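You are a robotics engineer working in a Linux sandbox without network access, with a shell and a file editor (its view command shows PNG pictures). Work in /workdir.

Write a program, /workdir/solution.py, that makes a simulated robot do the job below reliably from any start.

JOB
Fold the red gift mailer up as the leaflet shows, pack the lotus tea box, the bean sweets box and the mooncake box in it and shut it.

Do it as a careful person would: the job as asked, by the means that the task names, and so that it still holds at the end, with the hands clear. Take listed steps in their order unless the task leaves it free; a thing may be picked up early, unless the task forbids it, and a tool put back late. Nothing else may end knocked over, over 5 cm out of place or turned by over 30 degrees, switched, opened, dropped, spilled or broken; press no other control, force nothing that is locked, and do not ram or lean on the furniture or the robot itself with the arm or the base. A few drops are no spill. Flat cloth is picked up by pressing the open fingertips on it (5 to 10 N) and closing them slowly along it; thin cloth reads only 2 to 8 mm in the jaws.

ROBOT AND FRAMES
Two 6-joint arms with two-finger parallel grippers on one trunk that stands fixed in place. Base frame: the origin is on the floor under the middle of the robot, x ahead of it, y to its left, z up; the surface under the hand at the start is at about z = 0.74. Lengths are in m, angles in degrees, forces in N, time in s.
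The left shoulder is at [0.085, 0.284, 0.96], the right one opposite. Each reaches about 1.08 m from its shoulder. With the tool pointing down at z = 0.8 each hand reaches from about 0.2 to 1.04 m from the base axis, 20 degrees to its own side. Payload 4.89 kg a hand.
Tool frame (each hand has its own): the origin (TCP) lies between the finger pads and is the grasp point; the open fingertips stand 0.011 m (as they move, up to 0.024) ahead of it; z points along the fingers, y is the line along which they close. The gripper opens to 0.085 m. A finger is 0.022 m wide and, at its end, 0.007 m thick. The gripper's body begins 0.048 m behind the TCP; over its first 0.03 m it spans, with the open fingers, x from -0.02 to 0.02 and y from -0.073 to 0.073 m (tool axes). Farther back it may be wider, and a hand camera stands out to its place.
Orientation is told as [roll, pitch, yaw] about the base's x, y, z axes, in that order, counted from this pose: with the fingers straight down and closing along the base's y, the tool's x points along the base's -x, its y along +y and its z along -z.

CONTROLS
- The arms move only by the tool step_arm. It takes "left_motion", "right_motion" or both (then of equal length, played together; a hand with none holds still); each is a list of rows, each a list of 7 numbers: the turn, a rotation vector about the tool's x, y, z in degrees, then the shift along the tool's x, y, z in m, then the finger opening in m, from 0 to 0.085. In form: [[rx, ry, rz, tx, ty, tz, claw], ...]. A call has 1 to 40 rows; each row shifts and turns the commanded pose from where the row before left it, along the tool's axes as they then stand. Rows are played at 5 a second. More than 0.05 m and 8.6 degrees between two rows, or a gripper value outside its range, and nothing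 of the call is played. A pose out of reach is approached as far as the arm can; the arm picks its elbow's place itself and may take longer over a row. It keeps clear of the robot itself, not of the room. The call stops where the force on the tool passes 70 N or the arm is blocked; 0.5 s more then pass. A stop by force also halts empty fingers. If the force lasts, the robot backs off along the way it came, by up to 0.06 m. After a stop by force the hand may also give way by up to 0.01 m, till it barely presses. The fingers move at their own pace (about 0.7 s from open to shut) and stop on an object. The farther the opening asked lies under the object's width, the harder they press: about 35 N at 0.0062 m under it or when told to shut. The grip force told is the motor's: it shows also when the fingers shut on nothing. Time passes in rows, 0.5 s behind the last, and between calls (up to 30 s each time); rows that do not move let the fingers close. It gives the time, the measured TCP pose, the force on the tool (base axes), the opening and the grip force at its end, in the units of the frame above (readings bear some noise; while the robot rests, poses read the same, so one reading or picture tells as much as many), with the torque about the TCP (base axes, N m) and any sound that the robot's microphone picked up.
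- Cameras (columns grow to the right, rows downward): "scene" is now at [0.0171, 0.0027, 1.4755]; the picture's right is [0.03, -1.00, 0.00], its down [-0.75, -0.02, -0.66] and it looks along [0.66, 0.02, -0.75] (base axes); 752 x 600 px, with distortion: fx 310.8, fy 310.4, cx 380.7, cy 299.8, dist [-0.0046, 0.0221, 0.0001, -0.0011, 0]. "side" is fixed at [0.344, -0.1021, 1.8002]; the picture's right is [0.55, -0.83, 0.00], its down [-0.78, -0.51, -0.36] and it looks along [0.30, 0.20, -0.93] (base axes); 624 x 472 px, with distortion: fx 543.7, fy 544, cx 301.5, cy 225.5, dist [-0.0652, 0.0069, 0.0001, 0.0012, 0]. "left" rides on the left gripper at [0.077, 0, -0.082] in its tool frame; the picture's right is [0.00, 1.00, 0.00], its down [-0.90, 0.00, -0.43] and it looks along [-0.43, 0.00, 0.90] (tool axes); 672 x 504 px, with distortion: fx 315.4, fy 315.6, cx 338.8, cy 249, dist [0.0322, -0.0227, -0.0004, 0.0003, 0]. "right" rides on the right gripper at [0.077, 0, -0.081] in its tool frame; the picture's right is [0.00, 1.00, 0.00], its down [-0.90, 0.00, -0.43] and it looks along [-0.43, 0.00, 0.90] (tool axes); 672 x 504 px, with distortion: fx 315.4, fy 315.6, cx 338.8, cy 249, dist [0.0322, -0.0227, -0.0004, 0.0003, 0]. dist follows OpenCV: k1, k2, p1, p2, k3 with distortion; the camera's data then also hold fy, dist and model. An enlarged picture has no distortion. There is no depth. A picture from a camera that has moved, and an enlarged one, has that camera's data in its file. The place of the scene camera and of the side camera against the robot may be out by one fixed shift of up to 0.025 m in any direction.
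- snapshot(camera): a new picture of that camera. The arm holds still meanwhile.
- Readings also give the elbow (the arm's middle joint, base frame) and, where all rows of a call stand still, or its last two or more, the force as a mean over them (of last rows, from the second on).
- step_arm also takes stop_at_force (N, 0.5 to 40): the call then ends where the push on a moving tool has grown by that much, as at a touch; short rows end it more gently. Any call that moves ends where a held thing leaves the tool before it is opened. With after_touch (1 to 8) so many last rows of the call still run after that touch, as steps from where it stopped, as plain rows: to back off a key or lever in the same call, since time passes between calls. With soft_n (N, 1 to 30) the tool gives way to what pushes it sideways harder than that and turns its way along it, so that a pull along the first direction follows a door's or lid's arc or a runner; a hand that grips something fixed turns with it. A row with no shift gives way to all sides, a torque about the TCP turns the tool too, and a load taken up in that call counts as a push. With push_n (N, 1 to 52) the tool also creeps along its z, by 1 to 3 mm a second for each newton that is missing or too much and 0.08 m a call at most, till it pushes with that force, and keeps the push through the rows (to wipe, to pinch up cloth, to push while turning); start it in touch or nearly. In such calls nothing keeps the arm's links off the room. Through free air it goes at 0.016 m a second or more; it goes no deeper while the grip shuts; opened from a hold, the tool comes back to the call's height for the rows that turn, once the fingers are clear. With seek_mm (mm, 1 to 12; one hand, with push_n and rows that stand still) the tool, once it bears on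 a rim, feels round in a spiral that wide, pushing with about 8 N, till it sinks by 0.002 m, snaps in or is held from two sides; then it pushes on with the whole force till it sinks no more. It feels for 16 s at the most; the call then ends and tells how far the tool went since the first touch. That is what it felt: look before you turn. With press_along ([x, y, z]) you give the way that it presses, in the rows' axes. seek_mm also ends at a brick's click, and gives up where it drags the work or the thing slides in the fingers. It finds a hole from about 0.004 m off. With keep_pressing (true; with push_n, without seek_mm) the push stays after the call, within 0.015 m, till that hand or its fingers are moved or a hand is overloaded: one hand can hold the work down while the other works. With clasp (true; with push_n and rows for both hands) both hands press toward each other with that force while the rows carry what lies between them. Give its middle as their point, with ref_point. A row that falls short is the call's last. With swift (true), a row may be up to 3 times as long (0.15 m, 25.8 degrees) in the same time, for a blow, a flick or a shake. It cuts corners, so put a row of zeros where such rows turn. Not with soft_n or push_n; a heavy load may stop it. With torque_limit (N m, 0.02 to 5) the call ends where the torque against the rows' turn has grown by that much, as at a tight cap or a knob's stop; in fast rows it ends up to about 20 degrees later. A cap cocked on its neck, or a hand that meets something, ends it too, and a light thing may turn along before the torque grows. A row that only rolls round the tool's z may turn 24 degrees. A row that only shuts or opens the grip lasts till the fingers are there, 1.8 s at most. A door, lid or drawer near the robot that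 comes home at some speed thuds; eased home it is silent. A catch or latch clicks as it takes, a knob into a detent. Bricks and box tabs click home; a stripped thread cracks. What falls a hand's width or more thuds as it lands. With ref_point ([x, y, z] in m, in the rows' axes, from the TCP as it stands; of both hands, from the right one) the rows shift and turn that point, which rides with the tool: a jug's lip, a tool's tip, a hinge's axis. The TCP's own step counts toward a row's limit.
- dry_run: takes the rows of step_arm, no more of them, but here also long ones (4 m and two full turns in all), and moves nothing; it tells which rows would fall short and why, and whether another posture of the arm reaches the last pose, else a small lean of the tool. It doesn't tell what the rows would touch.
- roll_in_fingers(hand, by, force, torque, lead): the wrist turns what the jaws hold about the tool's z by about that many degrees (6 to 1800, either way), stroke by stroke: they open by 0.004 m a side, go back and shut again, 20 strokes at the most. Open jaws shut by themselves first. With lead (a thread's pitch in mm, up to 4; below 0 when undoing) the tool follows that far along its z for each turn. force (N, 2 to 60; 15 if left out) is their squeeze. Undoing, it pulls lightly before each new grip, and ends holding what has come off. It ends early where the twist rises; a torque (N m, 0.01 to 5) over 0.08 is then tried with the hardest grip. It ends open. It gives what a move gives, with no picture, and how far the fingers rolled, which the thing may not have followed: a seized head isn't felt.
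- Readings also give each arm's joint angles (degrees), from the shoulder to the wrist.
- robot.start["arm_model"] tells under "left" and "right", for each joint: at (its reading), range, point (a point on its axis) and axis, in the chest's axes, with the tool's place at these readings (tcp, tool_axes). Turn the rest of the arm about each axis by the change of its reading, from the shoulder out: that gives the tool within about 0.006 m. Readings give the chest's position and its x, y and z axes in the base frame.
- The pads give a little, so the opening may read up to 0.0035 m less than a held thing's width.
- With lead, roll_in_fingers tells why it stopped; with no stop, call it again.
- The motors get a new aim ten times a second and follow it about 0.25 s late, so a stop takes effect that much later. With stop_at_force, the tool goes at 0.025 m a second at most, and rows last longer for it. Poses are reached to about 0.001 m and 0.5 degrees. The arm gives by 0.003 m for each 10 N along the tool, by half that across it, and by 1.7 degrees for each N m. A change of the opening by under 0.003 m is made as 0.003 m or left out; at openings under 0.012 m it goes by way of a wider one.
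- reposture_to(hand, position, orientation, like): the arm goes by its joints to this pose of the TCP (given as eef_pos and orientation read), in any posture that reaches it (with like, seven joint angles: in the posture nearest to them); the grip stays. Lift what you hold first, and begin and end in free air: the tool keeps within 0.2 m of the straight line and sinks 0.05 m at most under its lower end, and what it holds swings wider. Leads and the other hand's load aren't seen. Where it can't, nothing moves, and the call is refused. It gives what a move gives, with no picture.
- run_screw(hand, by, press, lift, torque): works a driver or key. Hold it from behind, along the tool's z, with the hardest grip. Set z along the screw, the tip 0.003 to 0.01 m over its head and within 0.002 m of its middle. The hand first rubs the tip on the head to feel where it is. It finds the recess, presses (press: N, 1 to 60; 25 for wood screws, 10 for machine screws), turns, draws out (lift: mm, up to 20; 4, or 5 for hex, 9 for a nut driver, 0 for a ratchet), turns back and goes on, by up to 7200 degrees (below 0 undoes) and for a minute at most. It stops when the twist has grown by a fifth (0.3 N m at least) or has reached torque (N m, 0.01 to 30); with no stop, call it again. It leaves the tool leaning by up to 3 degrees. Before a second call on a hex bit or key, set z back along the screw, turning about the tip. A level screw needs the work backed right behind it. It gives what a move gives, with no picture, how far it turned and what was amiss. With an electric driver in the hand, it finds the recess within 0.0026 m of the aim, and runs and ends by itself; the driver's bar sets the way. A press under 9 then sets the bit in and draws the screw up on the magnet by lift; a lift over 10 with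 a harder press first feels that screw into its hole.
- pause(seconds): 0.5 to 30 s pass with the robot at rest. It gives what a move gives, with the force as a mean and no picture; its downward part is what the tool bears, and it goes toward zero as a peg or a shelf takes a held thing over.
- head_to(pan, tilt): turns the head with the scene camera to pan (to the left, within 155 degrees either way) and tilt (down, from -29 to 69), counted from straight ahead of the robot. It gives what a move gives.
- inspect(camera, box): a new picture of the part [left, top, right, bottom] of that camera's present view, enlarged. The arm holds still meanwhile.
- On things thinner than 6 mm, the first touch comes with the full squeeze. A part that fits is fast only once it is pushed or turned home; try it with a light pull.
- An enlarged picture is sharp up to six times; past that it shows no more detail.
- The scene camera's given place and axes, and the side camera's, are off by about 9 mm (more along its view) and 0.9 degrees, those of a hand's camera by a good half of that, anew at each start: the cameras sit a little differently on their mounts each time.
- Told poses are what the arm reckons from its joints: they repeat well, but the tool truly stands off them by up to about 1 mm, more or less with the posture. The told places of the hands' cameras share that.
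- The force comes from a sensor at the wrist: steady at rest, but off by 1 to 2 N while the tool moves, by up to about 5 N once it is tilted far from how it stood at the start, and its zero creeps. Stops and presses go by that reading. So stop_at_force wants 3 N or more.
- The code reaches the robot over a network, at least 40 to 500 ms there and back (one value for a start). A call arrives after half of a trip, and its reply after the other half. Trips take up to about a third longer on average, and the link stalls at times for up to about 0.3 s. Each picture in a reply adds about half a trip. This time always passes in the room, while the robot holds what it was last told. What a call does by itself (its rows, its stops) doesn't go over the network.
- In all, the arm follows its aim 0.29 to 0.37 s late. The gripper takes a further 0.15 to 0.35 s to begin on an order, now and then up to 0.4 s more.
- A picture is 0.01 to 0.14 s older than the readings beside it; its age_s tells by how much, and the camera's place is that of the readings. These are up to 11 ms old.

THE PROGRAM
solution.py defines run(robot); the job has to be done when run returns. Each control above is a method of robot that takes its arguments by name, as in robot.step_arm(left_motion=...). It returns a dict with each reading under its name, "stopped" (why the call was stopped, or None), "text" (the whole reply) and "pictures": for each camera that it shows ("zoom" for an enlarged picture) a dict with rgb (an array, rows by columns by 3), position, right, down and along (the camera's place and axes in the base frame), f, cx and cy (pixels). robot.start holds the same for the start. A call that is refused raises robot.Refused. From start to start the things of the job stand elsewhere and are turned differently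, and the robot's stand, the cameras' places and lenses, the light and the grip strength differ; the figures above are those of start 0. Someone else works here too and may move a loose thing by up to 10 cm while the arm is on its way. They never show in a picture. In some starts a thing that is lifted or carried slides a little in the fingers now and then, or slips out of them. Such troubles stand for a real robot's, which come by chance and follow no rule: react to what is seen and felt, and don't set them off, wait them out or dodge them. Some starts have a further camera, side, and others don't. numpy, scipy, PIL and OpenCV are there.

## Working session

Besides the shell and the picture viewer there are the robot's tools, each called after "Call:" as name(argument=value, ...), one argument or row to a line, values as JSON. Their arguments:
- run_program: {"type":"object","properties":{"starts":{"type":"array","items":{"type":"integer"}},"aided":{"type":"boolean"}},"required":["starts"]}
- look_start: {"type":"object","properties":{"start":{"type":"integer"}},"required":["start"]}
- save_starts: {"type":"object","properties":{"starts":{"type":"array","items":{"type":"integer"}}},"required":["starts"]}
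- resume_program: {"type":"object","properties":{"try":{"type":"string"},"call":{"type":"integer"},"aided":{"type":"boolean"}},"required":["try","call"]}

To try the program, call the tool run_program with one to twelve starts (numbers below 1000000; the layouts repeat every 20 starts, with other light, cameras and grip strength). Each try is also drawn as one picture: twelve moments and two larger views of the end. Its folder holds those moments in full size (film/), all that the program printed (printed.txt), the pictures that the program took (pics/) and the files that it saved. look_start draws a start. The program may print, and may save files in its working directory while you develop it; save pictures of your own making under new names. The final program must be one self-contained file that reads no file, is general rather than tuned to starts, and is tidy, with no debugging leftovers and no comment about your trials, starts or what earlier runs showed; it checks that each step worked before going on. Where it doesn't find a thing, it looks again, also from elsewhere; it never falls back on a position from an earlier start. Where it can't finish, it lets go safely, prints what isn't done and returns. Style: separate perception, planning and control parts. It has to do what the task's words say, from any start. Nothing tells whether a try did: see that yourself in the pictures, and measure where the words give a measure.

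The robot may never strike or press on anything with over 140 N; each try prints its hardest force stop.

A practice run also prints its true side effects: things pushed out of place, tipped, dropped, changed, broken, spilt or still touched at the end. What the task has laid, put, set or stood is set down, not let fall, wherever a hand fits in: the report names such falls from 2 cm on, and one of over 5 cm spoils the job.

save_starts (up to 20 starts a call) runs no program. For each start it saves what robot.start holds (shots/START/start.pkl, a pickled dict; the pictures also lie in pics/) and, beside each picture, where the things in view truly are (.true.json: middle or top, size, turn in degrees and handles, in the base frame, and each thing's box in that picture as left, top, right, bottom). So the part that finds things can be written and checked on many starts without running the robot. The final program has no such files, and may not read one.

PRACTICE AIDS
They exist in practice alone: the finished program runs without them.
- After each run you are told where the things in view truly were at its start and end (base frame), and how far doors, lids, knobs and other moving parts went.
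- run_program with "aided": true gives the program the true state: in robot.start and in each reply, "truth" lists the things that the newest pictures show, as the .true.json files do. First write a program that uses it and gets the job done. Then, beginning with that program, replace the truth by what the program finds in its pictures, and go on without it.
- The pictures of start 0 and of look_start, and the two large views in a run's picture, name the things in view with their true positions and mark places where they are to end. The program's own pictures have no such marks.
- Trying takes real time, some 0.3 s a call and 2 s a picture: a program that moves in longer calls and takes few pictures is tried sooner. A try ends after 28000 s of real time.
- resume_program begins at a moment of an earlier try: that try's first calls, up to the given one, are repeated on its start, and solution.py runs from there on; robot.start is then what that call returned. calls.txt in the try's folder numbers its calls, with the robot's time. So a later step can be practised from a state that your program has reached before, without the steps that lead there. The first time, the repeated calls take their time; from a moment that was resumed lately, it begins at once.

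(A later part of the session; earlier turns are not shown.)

```bash
cd /workdir; cat src/d_control.py src/f_job.py
```

```text
# ------------------------------------------------------------------- control

CAMERA_AZIMUTH_FROM = {LEFT: -30, RIGHT: -330}   # each wrist turns through 360 degrees from here


class Arms:
    """Plays paths of poses on the two arms and keeps their latest readings."""

    def __init__(self, robot):
        self.robot = robot
        self.reading = robot.start
        self.aim = {hand: self.pose(hand) for hand in HAND_NAME}

    def read(self, hand, what):
        return np.array(self.reading[f"{HAND_NAME[hand]}_{what}"], float)

    def force(self, hand):
        return self.read(hand, "wrist_force")

    def pose(self, hand):
        axes = Rotation.from_euler("xyz", self.read(hand, "orientation"), degrees=True).as_matrix() @ TOOL_DOWN
        gap = float(np.clip(self.read(hand, "width") * 1000, 0, 85))
        tip = self.read(hand, "eef_pos") * 1000 + axes[:, 2] * tip_ahead(gap)
        return self.unwound(hand, pose_from(tip, axes, gap))

    @staticmethod
    def unwound(hand, pose):
        pose = np.array(pose, float)
        pose[3] = (pose[3] - CAMERA_AZIMUTH_FROM[hand]) % 360 + CAMERA_AZIMUTH_FROM[hand]
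        return pose

    def adopt_measured(self, hand):
        pose, gap = self.pose(hand), self.aim[hand][6]
        pose[:3] += tool_axes(pose)[:, 2] * (tip_ahead(gap) - tip_ahead(pose[6]))
        pose[6] = gap
        self.aim[hand] = pose

    def trim(self):
        """With both hands in free air, take up the small offset between their aims and their places."""
        for hand in HAND_NAME:
            tcp = self.read(hand, "eef_pos") * 1000
            self.aim[hand][:3] += 0.7 * (tcp - tcp_of(self.aim[hand]))
            if np.abs(self.pose(hand)[3:6] - self.aim[hand][3:6]).max() > 0.7:
                self.adopt_measured(hand)

    def press(self, contacts, force):
        """Press the fingertips, now just above the poses {hand: pose}, on what lies there."""
        free = {hand: self.force(hand)[2] for hand in contacts}
        depth = {hand: force / 2.6 for hand in contacts}
        for _ in range(3):
            self.go({hand: shifted(pose, z=-depth[hand]) for hand, pose in contacts.items()}, step=5)
            missing = {hand: force - (self.force(hand)[2] - free[hand]) for hand in contacts}
            if all(abs(value) < 0.2 * force + 0.5 for value in missing.values()):
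                return
            depth = {hand: depth[hand] + np.clip(missing[hand] / 2.8, -4, 4) for hand in contacts}
        if max(missing.values()) > 0.5 * force:
            raise Trouble("a hand does not bear on the mailer")

    def move(self, paths, step=45, **options):
        """Move the hands together along {hand: poses}, `step` mm a row at most.

        Returns why the move was cut short, or None.
        """
        rows = self.sampled(paths, step)
        retries = 3
        while len(next(iter(rows.values()))):
            motions = {HAND_NAME[h] + "_motion": self.encoded(h, poses[:40]) for h, poses in rows.items()}
            self.reading = self.robot.step_arm(**motions, **options)
            why = self.reading["stopped"] or ("out of reach" if "out of reach" in self.reading["text"] else None)
            if why:
                for hand in rows:
                    self.adopt_measured(hand)
                if "held thing left" not in why or not retries:
                    return why
                retries -= 1
                done = max(np.linalg.norm(p[:40, :3] - self.aim[h][:3], axis=1).argmin() for h, p in rows.items())
                rows = self.sampled({h: list(p[min(done + 1, len(p) - 1):]) for h, p in rows.items()}, step)
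                continue
            for hand, poses in rows.items():
                self.aim[hand] = poses[:40][-1]
            rows = {hand: poses[40:] for hand, poses in rows.items()}
        return None

    def go(self, paths, step=45, **options):
        """Like move, for a move that must not be cut short."""
        why = self.move(paths, step, **options)
        if why:
            raise Trouble(f"a move was cut short: {why}")

    def sampled(self, paths, step):
        paths = {h: [self.unwound(h, p) for p in (path if isinstance(path, list) else [path])]
                 for h, path in paths.items()}
        count = max(map(len, paths.values()))
        paths = {h: [self.aim[h]] + path + path[-1:] * (count - len(path)) for h, path in paths.items()}
        rows = {hand: [] for hand in paths}
        for i in range(count):
            n = 1
            for path in paths.values():
                change = path[i + 1] - path[i]
                swing = np.hypot(change[3], np.hypot(*change[4:6])) + 0.3 * min(abs(change[3]), np.hypot(*change[4:6]))
                shift = max(np.linalg.norm(change[:3]), np.linalg.norm(tcp_of(path[i + 1]) - tcp_of(path[i])))
                n = max(n, int(np.ceil(shift / step)), int(np.ceil(swing / 7.5)), int(np.ceil(abs(change[6]) / 22)))
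            for hand, path in paths.items():
                rows[hand] += list(np.linspace(path[i], path[i + 1], n + 1)[1:])
        return {hand: np.array(poses) for hand, poses in rows.items()}

    def encoded(self, hand, poses):
        rows, before = [], self.aim[hand]
        for pose in poses:
            axes = tool_axes(before)
            swing = Rotation.from_matrix(axes.T @ tool_axes(pose)).as_rotvec(degrees=True)
            shift = (tcp_of(pose) - tcp_of(before)) @ axes / 1000
            rows.append([float(v) for v in (*swing, *shift, np.clip(pose[6] / 1000, 0, 0.085))])
            before = pose
        return rows

    def wait(self, seconds):
        self.reading = self.robot.pause(seconds=seconds)


# ----------------------------------------------------------------------- job

DOWN = np.array([0.0, 0.0, -1.0])


class Job:
    def survey(self):
        sight = self.sight
        sight.glance()
        pictures = []
        x, y, _ = sight.table.local(sight.mailer().point((0, 40, 0)))
        f = Frame(sight.table.point((x, 0, 0)), sight.table.yaw)
        for pose in (pose_at((170, max(y - 30, 160), 200), -90, (25, 0), 85),
                     pose_at((150, np.clip(y, 110, 150), 170), 0, (8, 0), 85)):
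            self.arms.go({hand: f.seen_from(hand)(pose) for hand in HAND_NAME})
            pictures += sight.hand_pictures()
        self.arms.trim()
        return sight.calibrate(pictures)

    def stand_by(self):
        f = self.sight.mailer()
        self.arms.go({hand: f.seen_from(hand)(pose_at((170, -60, 170), -90, (25, 0), 85)) for hand in HAND_NAME})
        self.arms.trim()

    def press(self, hand, pose, force=18):
        self.arms.press({hand: pose}, force)

    def slide(self, hand, goal):
        """Drag the mailer by its floor till its middle lies at `goal`."""
        arms = self.arms
        f = self.sight.mailer().seen_from(-hand)
        finger = f(pose_pushing((0, 0, CARD), DOWN, 180, (-15, -6)))
        arms.go({hand: [shifted(finger, z=110), shifted(finger, z=30), shifted(finger, z=3)]})
        self.press(hand, finger, 11)
        for _ in range(4):
            way = (goal - self.sight.mailer().origin)[:2]
            if np.hypot(*way) < 3:
                break
            arms.go({hand: shifted(arms.aim[hand], *way * 1.1)}, step=12)
            self.log('slid')
        arms.go({hand: shifted(arms.aim[hand], z=110)})
        self.stand_by()

    def overhang(self, hand, local, by, x):
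        """Slide the mailer till its point `local` stands out `by` over the table's edge."""
        f, table = self.sight.mailer(), self.sight.table
        y = table.local(f.origin)[1] - table.local(f.point(local))[1] - by
        self.slide(hand, table.point((x, y, 0)))

    def raise_back_wall(self):
        arms, f = self.arms, self.sight.mailer()

        def lever(z):
            return pose_pushing((-30, -106, z), DOWN, 180, (-15, 0))

        def peg(angle, x=54, r=203):
            way = np.array([0, -sin(angle), cos(angle)])
            point = np.array([x, HALF_DEPTH + r * cos(angle), CARD / 2 + r * sin(angle)])
            return pose_pushing(point, way, 190, blend(angle, (30, (68, 14)), (100, (50, 0))))

        arms.go({LEFT: f([lever(120), lever(12)]), RIGHT: f([shifted(peg(10, 110), z=120), peg(10, 110)])})
        arms.go({LEFT: f(lever(-6))}, step=6)
        self.log('levered', f)
        arms.go({RIGHT: f(peg(10))}, step=20)
        hold = pose_pushing((-30, 12, CARD), DOWN, 180, (-15, -15))
        arms.go({LEFT: f([lever(-2), lever(2), lever(25), shifted(hold, z=30), shifted(hold, z=12), shifted(hold, z=3)])})
        self.press(LEFT, f(hold))
        self.log('hold', f)
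        arms.go({RIGHT: f([peg(x) for x in steps(10, 80, 9)] + [peg(x) for x in steps(80, 36, 11)])})
        self.log('fold', f)
        aside = pose_pushing((-150, -26, CARD), DOWN, 180, (-28, 0), 34)
        arms.go({LEFT: f([shifted(hold, z=20), shifted(aside, z=20), shifted(aside, z=3)])})
        self.press(LEFT, f(aside))
        for a, b in ((36, 100), (100, 146)):
            arms.go({RIGHT: f([peg(x) for x in steps(a, b, 9)])})
            self.log('fold', f)
        arms.wait(4)
        arms.go({RIGHT: f([peg(x) for x in steps(146, 70, 10)] + [peg(70, 190)])})
        arms.go({LEFT: f(shifted(aside, z=40))})
        self.stand_by()
        self.log('done!', f)

    def raise_front_wall(self):
        arms, f = self.arms, self.sight.mailer()

        def under(angle, r=50):
            way = np.array([0, sin(angle), cos(angle)])
            point = np.array([-24, -HALF_DEPTH - r * cos(angle), CARD / 2 + r * sin(angle)]) - way * CARD / 2
            lean = blend(angle, (20, (-12, -35)), (90, (-25, -12)))
            return pose_with_finger(point, (0, -1, 0), 180, lean, blend(angle, (20, 60), (70, 34)))

        hold = pose_pushing((28, 12, CARD), DOWN, -90, (35, 0))
        start = under(-22, 56)
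        arms.go({LEFT: f([shifted(start, y=-42, z=120), shifted(start, y=-42, z=40), shifted(start, y=-14), start]),
                 RIGHT: f([shifted(hold, x=60, y=-20, z=150), shifted(hold, z=30), shifted(hold, z=3)])})
        self.press(RIGHT, f(hold))
        self.log('hold', f)
        for a, b in ((-22, 20), (20, 60), (60, 100), (100, 140)):
            arms.go({LEFT: f([under(x, blend(x, (-22, 56), (20, 53), (60, 50))) for x in steps(a, b, 8)])})
            self.log('fold', f)
        arms.wait(4)
        arms.go({LEFT: f([under(x) for x in steps(140, 70, 10)] + [shifted(under(70), z=60)])})
        arms.go({LEFT: f(shifted(under(70), x=-60, z=90)), RIGHT: f([shifted(hold, z=30), shifted(hold, x=40, z=100)])})
        self.stand_by()
        self.log('done!', f)

    def fold_ears(self, side):
        arms, f = self.arms, self.sight.mailer().seen_from(side)
        hold = pose_pushing((-25, 0, CARD), DOWN, 180, (-28, -3))
        arms.go({-side: f([shifted(hold, x=-40, y=-20, z=110), shifted(hold, z=30), shifted(hold, z=3)]),
                 side: f(pose_at((190, -100, 130), -90, (45, 0)))})
        self.press(-side, f(hold))
        for end, wall in ((-1, "front"), (1, "back")):
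            lean_out = 90 - self.sight.angle(wall + " wall")

            def push(angle, r=38):
                ear = np.array([r * cos(angle), -end * r * sin(angle), 0])
                way = np.array([-sin(angle), -end * cos(angle), 0])
                point = np.array([90, end * (HALF_DEPTH + 22 * sin(lean_out)), 16]) + ear - way * CARD / 2
                return pose_pushing(point, way, -90, blend(angle, (-5, (48, 0)), (45, (40, -22 * (end > 0)))))

            start = push(-28)
            arms.go({side: f([shifted(start, x=60, z=70), start])})
            self.log('near', f)
            for a, b in ((-28, 100), (100, 146)):
                arms.go({side: f([push(x) for x in steps(a, b, 12)])})
                self.log('fold', f)
            arms.wait(3)
            arms.go({side: f([push(x) for x in steps(146, 62, 17)] + [shifted(push(62), x=25, y=end * 8, z=25), shifted(push(62), x=80, z=80)])})
            self.log('ear!', f)
        arms.go({-side: f([shifted(hold, z=30), shifted(hold, x=-40, y=-20, z=110)])})
        self.stand_by()

    def stand_walls_upright(self, side):
        """Press both ears of one side down with the two fingertips, which rights both walls."""
        arms, f = self.arms, self.sight.mailer().seen_from(side)
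        leans = np.array([90 - self.sight.angle(wall) for wall in ("front wall", "back wall")])

        def on_ears(share):
            y, z = (HALF_DEPTH + 56.6 * sin(leans * share) - 32 * cos(leans * share),
                    CARD / 2 + 56.6 * cos(leans * share) + 32 * sin(leans * share))
            return pose_at((92, (y[1] - y[0]) / 2, z.mean()), 0, (0, 0), y.sum() - 2 * FINGER_THICKNESS)

        arms.go({side: f([shifted(on_ears(1), x=20, z=70), shifted(on_ears(1), z=8)])})
        self.press(side, f(on_ears(1)), 10)
        self.log('ears', f)
        depth = f(on_ears(1))[2] - arms.aim[side][2]
        for share in (.8, .6, .4, .25, .1):
            arms.go({side: f(shifted(on_ears(share), z=-depth))}, step=5)
            self.log('ears', f)

    def roll_side(self, side, first):
        arms, f = self.arms, self.sight.mailer().seen_from(side)
        hinge = np.array([HALF_WIDTH, 0, CARD / 2])
        grip = pose_at((-90, 7, 16), -90, (0, -22))

        def tilted(angle):
            return swung(grip, np.array([-HALF_WIDTH, 0, 0]), (0, -1, 0), angle)

        def lift(angle):
            r = blend(angle, (0, 119), (20, 112), (90, 106))
            way = np.array([-sin(angle), 0, cos(angle)])
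            point = hinge + [r * cos(angle), 0, r * sin(angle)] - way * CARD / 2
            return pose_pushing(point, way, -90, (blend(angle, (20, 56), (90, 35)), 0), blend(angle, (40, 0), (90, 60)))

        def over(angle, r=41):
            way = np.array([-sin(angle), 0, cos(angle)])
            point = np.array([HALF_WIDTH - 5, 0, HEIGHT + 3]) + [r * cos(angle), 0, r * sin(angle)] - way * CARD / 2
            pose = pose_with_finger(point, (-1, 0, 0), -90, (blend(angle, (90, 35), (180, 8), (215, 0)), 0), 60)
            return shifted(pose, *-tool_axes(pose)[:, 1] * np.sign(-tool_axes(pose)[0, 1]) * blend(angle, (150, 7), (190, 0)))

        ready = with_gap(grip, 30)
        if first:
            self.stand_walls_upright(side)
        arms.go({-side: f([shifted(ready, y=-40, z=110), shifted(ready, y=-24, z=60), ready])})
        arms.go({-side: f(grip)})
        self.log('pinch', f)
        start = lift(8)
        arms.go({side: [shifted(arms.aim[side], z=25), *f([shifted(start, x=34, z=90), shifted(start, x=34, z=20), shifted(start, x=32)])]})
        self.log('aside', f)
        arms.go({-side: f([tilted(3), tilted(6)])}, step=8)
        self.log('tilt', f)
        arms.go({side: f(start)}, step=15)
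        arms.go({side: f([lift(a) for a in (14, 20, 26, 32)]), -side: f([tilted(4), tilted(2), grip, grip])})
        self.log('under', f)
        for a, b in ((32, 60), (60, 90)):
            arms.go({side: f([lift(x) for x in steps(a, b, 6)])})
            self.log('lift', f)
        for a, b in ((105, 120), (120, 150), (150, 180), (180, 200), (200, 220)):
            arms.go({side: f([over(x) for x in steps(a, b, 10)])})
            self.log('over', f)
            if abs(arms.force(side)[2]) > 25: raise Trouble('force')
        for gap, z in ((45, 28), (32, 25), (20, 25), (12, 24), (8, 22), (8, 19), (4, 17)):
            arms.go({side: f(pose_at((min(HALF_WIDTH + 1.5 - gap / 2, 89.85), 0, z), -90, gap=gap))}, step=10)
            self.log('squeeze', f)
        free = pose_at((86, 0, 22), -90, gap=30)
        arms.go({side: f([free, free, shifted(free, z=60), shifted(free, x=30, y=-30, z=110)]),
                 -side: f([ready, ready, shifted(ready, y=-24, z=60), shifted(ready, x=-30, y=-40, z=110)])})
        self.stand_by()

    def pack(self, hand, name, x, push_to=None):
        arms, f, box = self.arms, self.sight.mailer(), self.sight.box(name)
        width, length, height = BOX_SIZE[name]
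        camera = box.yaw + 90 + (90 if width == length else 180) * round(
            (f.yaw - 90 + 35 * hand - box.yaw - 90) / (90 if width == length else 180))
        grasp = pose_at(box.origin + turn_z(camera) @ (6, 0, 7), camera, gap=width - 2.5)
        arms.go({hand: [with_gap(shifted(grasp, z=110), 80), with_gap(shifted(grasp, z=30), 80), with_gap(grasp, 80)]})
        arms.go({hand: [with_gap(grasp, width + 8), grasp, grasp, grasp]})
        self.log(f'grasp {arms.pose(hand)[6]:.1f} {arms.read(hand, "grip_force")}')
        place = pose_at((x, -2, 7 + CARD), -90, gap=width - 2.5)
        arms.go({hand: [shifted(grasp, z=25), shifted(grasp, z=90), f(shifted(place, z=90)), f(shifted(place, z=12))]})
        why = arms.move({hand: f(shifted(place, z=-1))}, step=4, stop_at_force=4)
        self.log(f'down {why}', f)
        loose = with_gap(arms.aim[hand], width + 7)
        arms.go({hand: [loose, loose, loose]})
        arms.go({hand: [shifted(loose, z=20), shifted(loose, z=60)]})
        if push_to:
            way = np.sign(push_to)
            start = pose_at((x - way * (width / 2 + 14), 4, CARD + 5), -90)
            end = pose_at((push_to - way * (width / 2 + FINGER_THICKNESS), 4, CARD + 5), -90)
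            arms.go({hand: f([shifted(start, z=50), start])})
            arms.go({hand: f(end)}, step=8)
            self.log('pushed', f)
            arms.go({hand: f([shifted(end, x=-4 * way), shifted(end, x=-4 * way, z=60)])})
        arms.go({hand: f(pose_at((60 * hand, -30, 140), -90, gap=arms.aim[hand][6]))})
        self.stand_by()

    def gather_boxes(self):
        arms, f = self.arms, self.sight.mailer()

        def on_tops(gap):
            return pose_at((-2.5, 4, CARD + 19), -90, (-1.3, 0), gap)

        arms.go({RIGHT: f([shifted(on_tops(85), x=40, y=-30, z=120), shifted(on_tops(85), z=60), shifted(on_tops(85), z=4)])})
        self.press(RIGHT, f(on_tops(85)), 7)
        depth = f(on_tops(85))[2] - arms.aim[RIGHT][2]
        for a, b in ((85, 70), (70, 55)):
            arms.go({RIGHT: f([shifted(on_tops(gap), z=-depth) for gap in np.repeat(steps(a, b, 3.1), 2)])})
            self.log('gather', f)
        arms.go({RIGHT: f([shifted(on_tops(55), z=60), shifted(on_tops(55), x=40, y=-30, z=120)])})
        self.stand_by()

    def take_front_wall(self, hand):
        arms, f = self.arms, self.sight.mailer().seen_from(-hand)
        grip = pose_at((-30, -HALF_DEPTH, 36), 180, (-30, 0))
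        ready = with_gap(grip, 22)
        arms.go({hand: f([shifted(ready, x=-60, z=105), shifted(ready, x=-25, z=45), ready])})
        arms.go({hand: f([grip, grip, grip, grip, shifted(grip, z=-3)])})
        return f([ready, ready, shifted(ready, x=-25, z=45), shifted(ready, x=-70, z=105)])

    def fold_wing(self, side):
        arms, f = self.arms, self.sight.mailer().seen_from(side)

        def push(angle, r=34):
            way = np.array([-sin(angle), -cos(angle), 0])
            point = np.array([82 + r * cos(angle), HALF_DEPTH + 1 - r * sin(angle), 100]) - way * CARD / 2
            return pose_pushing(point, way, -90, blend(angle, (-5, (52, 0)), (60, (48, -20))))

        start = push(-25)
        arms.go({side: f([pose_at((200, -20, 140), -90, (45, 0)), shifted(start, x=75, z=30), shifted(start, x=40, z=10), start])})
        for a, b in ((-25, 30), (30, 90), (90, 150)):
            arms.go({side: f([push(x) for x in steps(a, b, 12)])})
            self.log('wing', f)
        arms.wait(4)
        arms.go({side: f([push(x) for x in steps(150, 65, 17)] + [shifted(push(65), x=40, y=-20, z=20), pose_at((170, -60, 150), -90, (40, 0))])})
        self.log('wing!', f)

    def crease_tuck(self, side):
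        arms, f = self.arms, self.sight.mailer().seen_from(side)
        crease = np.array([0, HALF_DEPTH + 2, CARD / 2 + 172.8])
        grip = pose_at(crease + (22, 0, 30), 0, (25, 0))

        def bent(angle, gap=0, back=0):
            return with_gap(swung(shifted(grip, x=back * sin(25), z=back * cos(25)), crease, (1, 0, 0), angle), gap)

        arms.go({side: f([pose_at((150, -20, 270), -45, (25, 0), 40), bent(0, 40, 60), bent(0, 40)])})
        arms.go({side: f(bent(0))})
        for a, b in ((0, 45), (45, 95)):
            arms.go({side: f([bent(x) for x in steps(a, b, 6)])})
            self.log('tuck', f)
        arms.wait(2)
        arms.go({side: f([bent(x) for x in steps(95, 55, 7)] + [bent(55, 30)] * 3 + [bent(55, 30, 50)])})
        self.log('tuck!', f)

    def shut_lid(self, side):
        arms, f = self.arms, self.sight.mailer().seen_from(side)
        hinge = np.array([0, HALF_DEPTH + 1, CARD / 2 + 63.1])
        hold = pose_at((-99, -20, 64.5), 180, (-15, 0), 44)
        arms.go({-side: f([shifted(hold, x=-30, z=70), shifted(hold, z=4)])})
        self.press(-side, f(hold), 16)

        def clamp(lid, tuck, r=28):
            """One fingertip on the tuck flap, the other behind the lid's end."""
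            on_tuck = np.array([-20, -r * sin(tuck) + 1.5 * cos(tuck), 109.7 + r * cos(tuck) + 1.5 * sin(tuck)])
            pose = pose_with_finger(hinge + on_tuck, (0, -1, 0), 0, (0, 0), 46)
            pose = swung(swung(pose, hinge + on_tuck, (0, 1, 0), 20), hinge + on_tuck, (-1, 0, 0), blend(tuck, (50, 20), (110, 48)))
            return swung(pose, hinge, (1, 0, 0), lid)

        arms.go({side: f([shifted(clamp(0, 40), x=20, z=50), clamp(0, 40)])})
        arms.go({side: f([clamp(0, x) for x in steps(40, 110, 8)])})
        self.log('clamp', f)
        for a, b in ((0, 30), (30, 55), (55, 68)):
            arms.go({side: f([clamp(x, 110) for x in steps(a, b, 5)])}, step=15)
            self.log('lid', f)

        def on_lid(lid):
            point = hinge + turn((1, 0, 0), lid) @ (-20, CARD / 2, 78)
            return pose_with_finger(point, (0, 1, 0), 0, (20, blend(lid, (70, -20), (90, 4))), 54)

        for a, b in ((71, 76), (76, 84), (84, 90), (90, 93)):
            arms.go({side: f([on_lid(x) for x in steps(a, b, 3)])}, step=8)
            self.log('lid', f)
        arms.wait(3)
        arms.go({side: f([on_lid(x) for x in steps(93, 78, 5)] + [shifted(on_lid(78), x=20, z=60)])}, step=10)
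        self.log('shut!', f)
        arms.go({-side: f(shifted(hold, x=-30, z=70))})
        self.stand_by()
```

```bash
cd /workdir; cat src/c_vision.py
```

```text
# ---------------------------------------------------------------- perception

class Picture:
    """A camera picture.  `mount` corrects the camera's told place: a turn and a shift in its own axes."""

    def __init__(self, camera, data, mount):
        self.camera, self.mount = camera, mount
        self.told_position = np.array(data["position"], float) * 1000
        u, _, v = np.linalg.svd(np.array([data["right"], data["down"], data["along"]], float))
        self.told_axes = u @ v
        self.focal = np.array([data["f"], data.get("fy", data["f"])], float)
        self.centre = np.array([data["cx"], data["cy"]], float)
        self.distortion = np.array(data.get("dist", np.zeros(5)), float)
        self.rgb = cv2.GaussianBlur(np.asarray(data["rgb"], np.float32), (0, 0), 0.6)
        red, green, _ = np.moveaxis(self.rgb, 2, 0)
        self.excess = red - green
        self.redness = self.excess / (red + green + 20)
        evidence = np.where(self.redness > 0.2, 1, -0.7 * (green > 60)).astype(np.float32)   # a dark hand hides things
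        self.evidence = cv2.resize(evidence, None, fx=0.5, fy=0.5, interpolation=cv2.INTER_AREA)

    def place(self):
        return self.told_position + self.mount[3:] @ self.told_axes, turn(self.mount[:3], 1) @ self.told_axes

    def project(self, points):
        position, axes = self.place()
        q = (np.asarray(points) - position) @ axes.T
        x, y = np.moveaxis(np.clip(q[..., :2] / np.maximum(q[..., 2:], 1), -1.6, 1.6), -1, 0)
        k1, k2, p1, p2, k3 = self.distortion
        r = np.minimum(x * x + y * y, 2.5)
        radial = 1 + r * (k1 + r * (k2 + r * k3))
        bent = np.stack([x * radial + 2 * p1 * x * y + p2 * (r + 2 * x * x),
                         y * radial + 2 * p2 * x * y + p1 * (r + 2 * y * y)], -1)
        return self.centre + self.focal * bent

    def rays(self, pixels):
        flat = ((np.asarray(pixels, float) - self.centre) / self.focal).reshape(-1, 1, 2)
        flat = cv2.undistortPoints(flat, np.eye(3), self.distortion).reshape(-1, 2)
        return np.c_[flat, np.ones(len(flat))] @ self.place()[1]

    def on_level(self, pixels, z):
        """Where the pixels' rays meet the level plane at the height z."""
        position, rays = self.place()[0], self.rays(pixels)
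        return position + rays * ((z - position[2]) / np.minimum(rays[:, 2], -1e-3))[:, None]

    def shows(self, pixels, margin=4):
        return np.all((pixels > margin) & (pixels < np.array(self.excess.shape[::-1]) - 1 - margin), -1)

    @staticmethod
    def sample(image, pixels):
        pixels = pixels.astype(np.float32)
        return cv2.remap(image, pixels[..., 0], pixels[..., 1], cv2.INTER_LINEAR, borderMode=cv2.BORDER_REPLICATE)

    def profiles(self, image, pixels, normals, offsets):
        return self.sample(image, pixels[:, None] + normals[:, None] * offsets[None, :, None])


def peaks(strength, offsets):
    """The offset, finer than the grid, and the height of each row's highest peak."""
    rows, i = np.arange(len(strength)), strength[:, 1:-1].argmax(1) + 1
    before, top, after = strength[rows, i - 1], strength[rows, i], strength[rows, i + 1]
    nudge = np.clip(0.5 * (before - after) / np.minimum(before - 2 * top + after, -1e-6), -0.5, 0.5)
    return offsets[i] + nudge * (offsets[1] - offsets[0]), top


def gauss_newton_step(values, spreads, prior, residuals, scale):
    """Improve `values` (a list of (container, key)) on robustly weighted residuals and a Gaussian prior."""
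    now = residuals()
    jacobian = np.zeros((len(now), len(values)))
    for i, (holder, key) in enumerate(values):
        holder[key] += 0.05
        jacobian[:, i] = (residuals() - now) / 0.05
        holder[key] -= 0.05
    drift = np.array([holder[key] for holder, key in values]) - prior
    step = np.zeros(len(values))
    for _ in range(4):
        weights = 1 / (1 + ((now + jacobian @ step) / scale) ** 2) ** 2 / 4
        step = -np.linalg.solve(jacobian.T @ (jacobian * weights[:, None]) + np.diag(spreads ** -2.0),
                                jacobian.T @ (now * weights) + drift / spreads ** 2)
    for (holder, key), change in zip(values, step):
        holder[key] += change


def card_depths(placed, origin, rays):
    """For each panel and ray, the multiple of the ray at which it meets the panel, or infinity."""
    depths = np.full((len(PANELS), len(rays)), np.inf)
    for row, (name, panel) in zip(depths, PANELS.items()):
        axes, offset = placed[name]
        start, ways = (origin - offset) @ axes, rays @ axes
        depth = -start[2] / np.where(np.abs(ways[:, 2]) < 1e-9, 1e-9, ways[:, 2])
        inside = ((start + ways * depth[:, None]) @ panel.normals.T <= panel.reaches + 0.7).all(1) & (depth > 0)
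        row[inside] = depth[inside]
    return depths


class Marks:
    """The points of the mailer that should show in a picture, on its outline or on a pale line."""

    def __init__(self, picture, state):
        self.picture = picture
        placed, eye = placed_panels(state), picture.place()[0]
        groups = [(name, panel.rim, panel.rim_normals, False) for name, panel in PANELS.items()]
        groups.append(("floor", SLOTS, np.tile([1.0, 0, 0], (len(SLOTS), 1)), True))
        panel, flat, spot, across, line, usable = map(np.concatenate, zip(*(
            self.candidates(placed, eye, state["z"], *group) for group in groups)))
        pixels = picture.project(spot)
        usable &= picture.shows(pixels)
        panel, flat, spot, across, line, pixels = (a[usable] for a in (panel, flat, spot, across, line, pixels))
        normals = picture.project(spot + across) - pixels
        normals /= np.maximum(np.linalg.norm(normals, axis=1), 1e-9)[:, None]
        pixel_size = (np.linalg.norm(spot - eye, axis=1) / picture.focal[0])[:, None]
        depths = card_depths(placed, eye, spot - eye)
        depths[panel, np.arange(len(panel))] = np.inf
        hidden = depths.min(0) < 0.985
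        backed, fronted = (np.isfinite(card_depths(placed, eye, spot + across * pixel_size * k - eye)).any(0)
                           for k in (4, -2.5))
        keep = ~hidden & fronted & (line | ~backed)
        self.panel, self.flat, self.normals, self.line = panel[keep], flat[keep], normals[keep], (line & backed)[keep]
        self.across = across[keep]

    @staticmethod
    def candidates(placed, eye, table, name, rim, rim_normals, slot):
        axes, offset = placed[name]
        view = (eye - offset) @ axes - rim
        view /= np.linalg.norm(view, axis=1)[:, None]
        facing, cut_facing = view[:, 2], (view * rim_normals).sum(1)
        pale = np.abs(rim_normals[:, 1]) > 0.5     # cuts across the flutes are cream, cuts along them red
        line = slot | pale & (cut_facing > 0.45) & ((rim @ axes[2] + offset[2]) > table + 12)
        depth = np.where(line, 0, np.where((cut_facing > 0) & ~pale, -1, 1) * np.sign(facing) * CARD / 2)
        flat = rim + depth[:, None] * [0, 0, 1]
        across = np.cross(np.cross(rim_normals, (0, 0, 1)), view)
        across *= np.sign((across * rim_normals).sum(1))[:, None]
        across /= np.maximum(np.linalg.norm(across, axis=1), 1e-9)[:, None]
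        usable = line | (np.abs(facing) > 0.15)
        index = np.full(len(rim), list(PANELS).index(name))
        return index, flat, flat @ axes.T + offset, across @ axes.T, line, usable

    def pixels(self, placed):
        axes, offsets = map(np.array, zip(*placed.values()))
        return self.picture.project(np.einsum("nij,nj->ni", axes[self.panel], self.flat) + offsets[self.panel])

    def seek(self, placed, reach):
        """Look along each mark's normal for its edge or line."""
        pixels, picture = self.pixels(placed), self.picture
        self.found, self.targets = np.zeros(len(pixels), bool), pixels
        if not len(pixels):
            return
        offsets = steps(-reach, reach, 0.5)

        def at(image, shift):
            return picture.profiles(image, pixels, self.normals, offsets + shift)

        inner, outer = at(picture.redness, -2.5), at(picture.redness, 2.5)
        fall = (at(picture.excess, -0.75) - at(picture.excess, 0.75)) / 25
        edge = np.minimum(fall, 1 + fall / 10) * (inner > 0.17) * (outer < 0.15) * (inner - outer > 0.13)
        inner, outer = at(picture.redness, -3.5), at(picture.redness, 3.5)
        dip = (np.minimum(inner, outer) - (at(picture.redness, -0.7) + at(picture.redness, 0.7)) / 2) / 0.15
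        line = np.minimum(dip, 1 + dip / 10) * (np.minimum(inner, outer) > 0.2)
        strength = np.where(self.line[:, None], line, edge) * (1 - 0.03 * (offsets / reach) ** 2)
        offset, height = peaks(strength, offsets)
        self.found = (height > 0.35) & (np.abs(offset) < reach - 0.6)
        self.targets = pixels + self.normals * offset[:, None]

    def misfit(self, placed):
        return ((self.pixels(placed) - self.targets) * self.normals).sum(1)[self.found]


def fit_mailer(pictures, state, spreads, mounts=(), reaches=(12, 8, 5, 3, 3, 3)):
    """Refine the state's entries named in `spreads`, and the given mounts, on the pictures' edges.

    Returns, for each panel, how many marks should show and how many of them do.
    """
    values = [(state, key) for key in spreads] + [(mount, i) for mount in mounts for i in range(6)]
    sigmas = np.array(list(spreads.values()) + [0.6, 0.6, 0.6, 5, 5, 5] * len(mounts), float)
    prior = np.array([state[key] for key in spreads] + [0] * 6 * len(mounts), float)

    def residuals():
        placed = placed_panels(state)
        return np.concatenate([m.misfit(placed) for m in marks])

    for reach in reaches:
        marks = [Marks(picture, state) for picture in pictures]
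        for m in marks:
            m.seek(placed_panels(state), reach)
        gauss_newton_step(values, sigmas, prior, residuals, max(1.2, reach / 2.5))
    panel = np.concatenate([m.panel for m in marks])
    good = np.concatenate([m.panel[m.found] for m in marks])[np.abs(residuals()) < 1.5]
    return {name: np.array([np.sum(panel == i), np.sum(good == i)]) for i, name in enumerate(PANELS)}


def find_table_edge(pictures, z):
    """The table's near edge as a frame: x along the edge to the right, y onto the table."""
    xs, ys = steps(150, 800, 1), steps(-450, 450, 10)
    grid = np.stack([*np.meshgrid(xs, ys), np.full((len(ys), len(xs)), z)], -1)
    points = []
    for picture in pictures:
        pixels = picture.project(grid)
        seen = cv2.erode(picture.shows(pixels).astype(np.uint8), np.ones((1, 25), np.uint8)) > 0
        redness = picture.sample(picture.redness, pixels)
        mean = cv2.blur(redness, (9, 1))
        before, after = np.roll(mean, 7, 1), np.roll(mean, -7, 1)
        lit = cv2.erode(picture.sample(picture.rgb[..., 1].copy(), pixels), np.ones((1, 25), np.uint8)) > 45
        fall = (np.roll(redness, 1, 1) - np.roll(redness, -1, 1)) * (
            seen & lit & (before - after > 0.07) & (after < -0.05) & (np.abs(before - 0.05) < 0.1))
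        x, height = peaks(fall, xs)
        points += [(a, b) for a, b, h in zip(x, ys, height) if h > 0.012]
    points = np.array(points).reshape(-1, 2)
    lines = [(x - slope * y, slope) for x, y in points[::3] for slope in steps(-0.06, 0.06, 0.01)]
    near = max((np.abs(points[:, 0] - x - slope * points[:, 1]) < 3 for x, slope in lines), key=np.sum, default=[])
    if np.sum(near) < 12:
        return None
    slope, x = np.polyfit(points[near, 1], points[near, 0], 1)
    return Frame((x, 0, z), -90 - np.degrees(slope))


def overlap(pictures, state):
    """How well the mailer's silhouette covers what is red and spares what is not."""
    placed = placed_panels(state)
    outlines = [panel.outline @ placed[name][0].T + placed[name][1] for name, panel in PANELS.items()]
    ends = np.cumsum([len(outline) for outline in outlines])[:-1]
    total = 0.0
    for picture in pictures:
        mask = np.zeros(picture.evidence.shape, np.uint8)
        for polygon in np.split(((picture.project(np.vstack(outlines)) - 0.5) * 4).astype(np.int32), ends):
            cv2.fillConvexPoly(mask, polygon, 1, cv2.LINE_8, 3)
        total += cv2.mean(picture.evidence, mask)[0] * cv2.countNonZero(mask)
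    return total


def climb(pictures, state, strides, halvings=2):
    """The state nearby with the best overlap, and that overlap."""
    best = overlap(pictures, state)
    for scale in 0.5 ** np.arange(halvings + 1):
        improved = True
        while improved:
            improved = False
            for key, stride in strides.items():
                for change in (stride * scale, -stride * scale):
                    trial = {**state, key: state[key] + change}
                    score = overlap(pictures, trial)
                    if score > best:
                        best, state, improved = score, trial, True
                        break
    return best, state


def search_mailer(pictures, state):
    """The mailer's place, sought at every turn round the largest patch of red."""
    patches = []
    for picture in pictures:
        red = cv2.morphologyEx((picture.redness > 0.2).astype(np.uint8), cv2.MORPH_OPEN, np.ones((5, 5), np.uint8))
        _, _, stats, middles = cv2.connectedComponentsWithStats(red)
        patches += [(area, picture.on_level([middle], state["z"])[0])
                    for area, middle in zip(stats[1:, cv2.CC_STAT_AREA], middles[1:])]
    if not patches:
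        raise Trouble("the mailer is not in sight")
    middle = max(patches, key=lambda patch: patch[0])[1]
    trials = []
    for yaw in range(-180, 180, 20):
        x, y, _ = middle - turn_z(yaw) @ (0, 45, 0)
        trials.append(climb(pictures, {**state, "x": x, "y": y, "yaw": yaw}, {"x": 24, "y": 24, "yaw": 8}, 1))
    return climb(pictures, max(trials, key=lambda trial: trial[0])[1], {"x": 6, "y": 6, "yaw": 2}, 1)[1]


class Sight:
    """Takes pictures and keeps what they tell about the table, the mailer and the boxes."""

    def __init__(self, robot):
        self.robot = robot
        self.mounts = {camera: np.zeros(6) for camera in ("left", "right", "scene")}
        self.state = {"x": 0.0, "y": 0.0, "z": 740.0, "yaw": 0.0, **{name: 0.0 for name in PANELS if name != "floor"}}
        self.table = None

    def picture(self, camera):
        return Picture(camera, self.robot.snapshot(camera=camera)["pictures"][camera], self.mounts[camera])

    def hand_pictures(self):
        return [self.picture(camera) for camera in HAND_NAME.values()]

    def mailer(self):
        return Frame([self.state[key] for key in "xyz"], self.state["yaw"])

    def angle(self, panel):
        return self.state[panel]

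    def glance(self):
        """Find the blank and the table's edge roughly, with the head's camera."""
        scene = [self.picture("scene")]
        self.state = search_mailer(scene, self.state)
        self.table = find_table_edge(scene, self.state["z"])

    def calibrate(self, pictures):
        """Fit the hand cameras' mounts together with the flat blank's place, then find the table's edge."""
        self.state = climb(pictures, self.state, {"x": 12, "y": 12, "yaw": 3})[1]
        support = fit_mailer(pictures, self.state, {"x": 20, "y": 20, "yaw": 5, "z": 1},
                             [self.mounts[camera] for camera in HAND_NAME.values()], (14, 12, 8, 5, 3, 3, 3))
        behind = [p for p in pictures if self.table.local(p.place()[0])[1] > 30]
        self.table = find_table_edge(behind, self.state["z"])
        return sum(support.values())

    def look(self, expected=None):
        """Follow the mailer with both hand cameras; `expected` holds the angles of newly folded creases."""
        expected = expected or {}
        pictures = self.hand_pictures()
        state = {**self.state, **expected}
        loose = [name for name in PANELS if state.get(name) or name in expected]
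        state = climb(pictures, state, {"x": 6, "y": 6, "yaw": 2, **dict.fromkeys(expected, 6)}, 1)[1]
        support = fit_mailer(pictures, state, {"x": 5, "y": 5, "yaw": 2, **dict.fromkeys(loose, 6)})
        self.state = state
        return sum(support.values())
```

```bash
cd /workdir; cat dev/x_truth.py dev/x1.py dev/x3.py dev/st.py dev/build.py dev/logs.sh; cat /tmp/t1.py /tmp/t4.py /tmp/t5.py; ls runs; ls /tmp/*.pkl /tmp/*.npz 2>/dev/null
```

```text
# ---- development only
import os, builtins, time
try: SID=int(os.getcwd().split('start')[-1].split('_')[0])
except Exception: SID=0
_log=open('log.txt','w')
def print(*a,**k): builtins.print(*a,file=_log,flush=True)
EDGES=[.475,.343,.415,.525,.435,.365,.465,.445,.335,.455,.385,.405,.52,.405,.325,.375,.405,.555,.415,.475]
class Spy:
    def __init__(s,robot):
        s.r=robot; s.old={}; s.start=robot.start; s.Refused=robot.Refused; s.T={}; s.n=0; s.t0=time.time(); s.notes=[]; s.last=robot.start; s.note(robot.start)
        s.edge=robot.edge if type(robot).__name__=='Sim' else {18:.380}.get(SID%20,EDGES[SID%20])
    def note(s,r):
        for t in r.get('truth') or []: s.T[t['name'].replace('red gift mailer ','')]=t
        s.seen=[t['name'].replace('red gift mailer ','') for t in r.get('truth') or []]
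        if 'left_eef_pos' in r:
            s.last=r
            if s.n: s.notes+=[l[:200] for l in r['text'].split('\n') if not l.startswith(('t:','left_','right_','chest','head pan')) and 'joints allow' not in l]
        return r
    def __getattr__(s,k):
        f=getattr(s.r,k)
        def g(**a):
            s.n+=1; return s.note(f(**a))
        return g
    def frame(s):
        m=s.T['red gift mailer']; return Frame((m['centre'][0]*1000,m['centre'][1]*1000,740),m['yaw'])
    def angles(s): return {k:t['now'] for k,t in s.T.items() if 'now' in t}
def show(job,tag='',F=None):
    s=job.arms.robot; F=F or s.frame(); o=[]
    for h in (LEFT,RIGHT):
        t=F.local(job.arms.pose(h)[:3])
        if np.abs(t[:2]).max()<270 and t[2]<240: o.append(f"{'LR'[h>0]} {t[0]:.0f},{t[1]:.0f},{t[2]:.1f} F"+','.join(f'{x:.0f}' for x in job.arms.force(h)@F.axes)+(f" w{job.arms.pose(h)[6]:.0f}" if job.arms.pose(h)[6]>1.5 else ''))
    ab=lambda k:''.join(w[0] for w in k.split()) if k!='lid' else k
    m=s.T['red gift mailer']; old=getattr(s,'old',{}); A=s.angles()
    ch={ab(k):round(v) for k,v in A.items() if abs(v-old.get(k,0))>1.5 or tag.endswith('!') and abs(v)>1.5}; s.old={k:(v if ab(k) in ch else old.get(k,0)) for k,v in A.items()}
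    print(f"#{s.n} {tag} t{s.last['t']:.0f}",' | '.join(o),f"@{m['centre'][0]*1000-s.edge*1000:.0f},{m['centre'][1]*1000:.0f},{m['yaw']:.0f}"+(f" tilt{m['tilt']:.0f}" if m.get('tilt') else ''),' '.join(f'{k}{v}' for k,v in ch.items()),*s.notes); s.notes=[]
class TruthSight:
    def __init__(s,spy): s.spy=spy; s.table=Frame((spy.edge*1000,0,740),-90)
    def mailer(s): return s.spy.frame()
    def angle(s,name): return s.spy.angles().get(name,0)
    def box(s,name):
        t=s.spy.T[name]; return Frame((t['centre'][0]*1000,t['centre'][1]*1000,740),t['yaw'])

import pickle
def shoot(J,tag,cams=('left','right','zoom')):
    s=J.arms.robot
    if type(s.r).__name__=='Sim': return
    P={}
    for c in cams:
        if c=='zoom':
            k=s.start['pictures']['scene'] if 'scene' in s.start.get('pictures',{}) else s.snapshot(camera='scene')['pictures']['scene']
            q=(s.frame().point((0,20,50))/1000-k['position'])@np.array([k['right'],k['down'],k['along']]).T; u,v=k['cx']+k['f']*q[0]/q[2],k['cy']+k['f']*q[1]/q[2]
            P[c]=s.inspect(camera='scene',box=[int(u-100),int(v-80),int(u+100),int(v+80)])['pictures']['zoom']
        else: P[c]=s.snapshot(camera=c)['pictures'][c]
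    pickle.dump(dict(pics=P,truth=dict(s.T),reading={k:v for k,v in s.last.items() if k not in('pictures','truth')}),open(f'look_{s.n:03d}_{tag}.pkl','wb'))
def devjob(robot):
    spy=Spy(robot); J=Job.__new__(Job); J.arms=Arms(spy); J.sight=TruthSight(spy); J.log=lambda tag='',F=None:show(J,tag,F); return J

def dev_survey(J):
    spy=J.arms.robot
    if type(spy.r).__name__=='Sim': return
    T=J.sight; J.sight=V=Sight(spy); keep=[]; hp=V.hand_pictures
    sup=J.survey(); F=spy.frame()
    print('survey',sup,'err',(V.mailer().origin-F.origin).round(1),round(wrap(V.state['yaw']-F.yaw),1),'edge',V.table.origin[0].round(1),round(V.table.yaw,2),[m.round(1).tolist() for m in V.mounts.values()])
    pickle.dump(V.mounts,open('mounts.pkl','wb')); J.sight=T; T.table=V.table; spy.edge=V.table.origin[0]/1000

def visjob(robot,**state):
    """vision-driven job, from a known rough state"""
    J=devjob(robot); spy=J.arms.robot; J.arms.trim()
    if type(spy.r).__name__=='Sim': J.sight.look=lambda e=None:0; return J
    J.sight=V=Sight(spy); V.table=Frame((380.5,0,740),-90); V.state['z']=740.8
    V.mounts['left'][:]=[-0.3,0.2,0.3,-2.7,1.0,-0.9]; V.mounts['right'][:]=[0.4,-0.5,0.8,3.5,0.2,0.4]
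    F=spy.frame(); V.state.update(x=F.origin[0],y=F.origin[1],yaw=F.yaw)
    ab=lambda k:''.join(w[0] for w in k.split()) if k!='lid' else k
    V.state.update({k:state[ab(k)] for k in PANELS if k!='floor' and ab(k) in state})
    look=V.look; hp=V.hand_pictures
    def pics():
        R={c:spy.snapshot(camera=c)['pictures'][c] for c in('left','right')}
        pickle.dump(dict(pics=R,truth=dict(spy.T),state=dict(V.state),mounts=V.mounts),open(f'look_{spy.n:03d}.pkl','wb'))
        return [Picture(c,R[c],V.mounts[c]) for c in R]
    def lk(*a):
        r=look(*a); F=spy.frame(); A=spy.angles()
        print('  look',r,(V.mailer().origin-F.origin).round(1)[:2],round(V.state['yaw']-F.yaw,1),' '.join(f"{ab(k)}{v:.0f}"+(f"({A[k]:.0f})" if k in spy.seen else '') for k,v in V.state.items() if k in PANELS and v)); return r
    V.look=lk; V.hand_pictures=pics; V.look(); return J
def run(robot):
    J=devjob(robot); old=J.stand_by
    def sb(): old(); shoot(J,'sb',('left','right')); J.log('standby!')
    J.stand_by=sb
    try:
        dev_survey(J)
        J.stand_by()
        J.overhang(LEFT,(-30,-119.5,0),42,0)
        J.raise_back_wall(); J.raise_front_wall(); J.fold_ears(RIGHT); J.fold_ears(LEFT)
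        J.overhang(LEFT,(212,-51,0),24,-80)
        shoot(J,'pre',('right',))
        J.roll_side(RIGHT)
    except Trouble as e: J.log('TROUBLE '+str(e))
def run(robot):
    J=visjob(robot,fw=76,bw=72,lid=1,tf=1,lfe=83,rfe=83,lbe=83,rbe=83)
    try:
        J.roll_side(RIGHT,True)
        J.squeeze(RIGHT,((8,22),(8,19),(4,19)))
        shoot(J,'sq',('left',))
        a=J.arms; a.go({RIGHT:with_gap(a.aim[RIGHT],30)}); J.log('open!')
    except Trouble as e: J.log('TROUBLE '+str(e))
"""run stages on the stand-in; states are cached by name"""
import sys,os,time,builtins,copy,traceback; sys.path.insert(0,'/workdir/dev')
from sim import *
from build import source
os.makedirs('/tmp/off',exist_ok=True); os.chdir('/tmp/off')
def load(extra=('x_truth.py',)):
    G={'__name__':'sol'}; src=source(extra); open('/tmp/off/sol.py','w').write(src); exec(compile(src,'/tmp/off/sol.py','exec'),G); G['print']=lambda *a,**k:builtins.print(*a); return G
FAR={'lotus tea box':(.62,-.45,0),'bean sweets box':(.62,.42,0),'mooncake box':(.72,.42,0)}
def new(edge=.415,y=0,yaw=-90,back=.027,**kw):
    kw.setdefault('boxes',FAR); S=Sim(18,pose=(edge+back,y,yaw),edge=edge,**kw); S.film=0.2; return S
def save(S,n): pickle.dump((S.edge,S.d.qpos.copy(),S.d.ctrl.copy(),S.d.mocap_pos.copy(),S.d.mocap_quat.copy(),S.cr.rest,S.cr.peak,S.cmd,S.aim,S.q,S.locked),open(f'/tmp/off/{n}.pkl','wb'))
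def restore(n,**kw):
    e,q,c,mp,mq,r,p,cmd,aim,Q,lk=pickle.load(open(f'/tmp/off/{n}.pkl','rb')); S=new(e,**kw)
    S.d.qpos[:]=q; S.d.qvel[:]=0; S.d.ctrl[:]=c; S.d.mocap_pos[:]=mp; S.d.mocap_quat[:]=mq; S.cr.rest=r; S.cr.peak=p; S.cmd=cmd; S.aim=aim; S.q=Q; S.locked=lk
    S.tick(0.05); S.start={**S.start,**S.read()}; S.frames=[]; return S
def job(G,S):
    spy=G['Spy'](S); J=G['Job'].__new__(G['Job']); J.arms=G['Arms'](spy); J.sight=G['TruthSight'](spy); J.log=lambda tag='',F=None:G['show'](J,tag,F); return J
def attempt(f,*a):
    try: f(*a); return True
    except Exception as e: print('FAILED',repr(e),f.__self__.arms.robot.notes); (type(e).__name__!='Trouble') and traceback.print_exc(); return False
def sheet(S,times=None,n=6,cols=3,**kw):
    kw.setdefault('size',(420,340)); kw.setdefault('scale',800); kw.setdefault('az',200); kw.setdefault('el',25); kw.setdefault('centre',(S.edge+.04,0,.82)); S.sheet('/tmp/s.png',times=times,n=n,cols=cols,**kw)

def kin(G,edge,back,y,yaw,stage,*a,angles=None):
    S=Kin(18,pose=(edge+back,y,yaw),edge=edge,boxes=FAR,angles=angles); S.worst={}; J=job(G,S); J.log=lambda *a:0; J.arms.press=lambda c,f:J.arms.go(c); J.stand_by(); S.worst={}
    getattr(J,stage)(*a); return S.worst
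import sys,glob
def source(extra=()):
    return ''.join(open(f).read() for f in sorted(glob.glob('/workdir/src/*.py')))+''.join(open('/workdir/dev/'+f).read() for f in extra)
if __name__=='__main__': open('/workdir/solution.py','w').write(source(sys.argv[1:]))
#!/bin/bash
n=$(ls runs | tail -1 | cut -d_ -f1)
for d in $(ls -d runs/${1:-$n}_* | sort -V); do echo "== $d"; cat $d/log.txt; tail -5 $d/printed.txt; done
import sys; sys.path.insert(0,'/workdir/dev')
from st import *
G=load(); S=new(.38,back=.08); J=job(G,S); t=time.time()
L=J.log; J.log=lambda tag='',F=None: L(tag,F) if tag.endswith('!') else 0
attempt(J.raise_back_wall); save(S,'bw'); 
attempt(J.raise_front_wall); save(S,'fw')
attempt(J.slide,-1,np.array([580,0,740]))
attempt(J.fold_ears,1); attempt(J.fold_ears,-1); save(S,'ears'); print(time.time()-t)
import sys; sys.path.insert(0,'/workdir/dev')
from st import *
G=load(); S=restore('ears'); J=job(G,S); L=J.log; J.log=lambda tag='',F=None: L(tag,F) if tag.endswith('!') else 0
attempt(J.roll_side,1,True); L('!'); attempt(J.roll_side,-1,False); L('!'); save(S,'rolled'); print(S.events); J.log=L
attempt(J.pack,1,'lotus tea box',15,61); attempt(J.pack,-1,'bean sweets box',-15,-63.5); attempt(J.pack,-1,'mooncake box',-2.5); attempt(J.gather_boxes); save(S,'packed')
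F=J.sight.mailer(); print([(F.local(J.sight.box(n).origin).round(1),round(G['wrap'](J.sight.box(n).yaw-F.yaw,90))) for n in BOX])
import sys; sys.path.insert(0,'/workdir/dev')
from st import *
G=load(); S=restore('packed'); J=job(G,S); 
away=J.take_front_wall(1); attempt(J.fold_wing,-1); J.arms.go({1:away}); J.stand_by()
away=J.take_front_wall(-1); attempt(J.fold_wing,1); t0=S.d.time; attempt(J.crease_tuck,1); J.arms.go({-1:away}); save(S,'creased')
attempt(J.shut_lid,1); J.log('!'); sheet(S,times=np.linspace(t0+3,S.d.time-5,12),cols=4,centre=(.58,0,.86),size=(330,280),scale=620,az=240)
002_start10
003_start18
004_start18
005_start18
007_start18
007_start38
007_start58
008_start0
008_start18
008_start38
008_start58
008_start78
008_start98
009_start0
009_start18
009_start38
009_start58
009_start78
009_start98
010_start12
010_start3
010_start32
010_start52
011_start12
011_start23
011_start3
011_start32
012_start18
012_start38
013_start18
014_start18
015_start8
016_start18
017_start18
018_start18
019_start18
020_start18
/tmp/R.pkl
/tmp/cal.pkl
```

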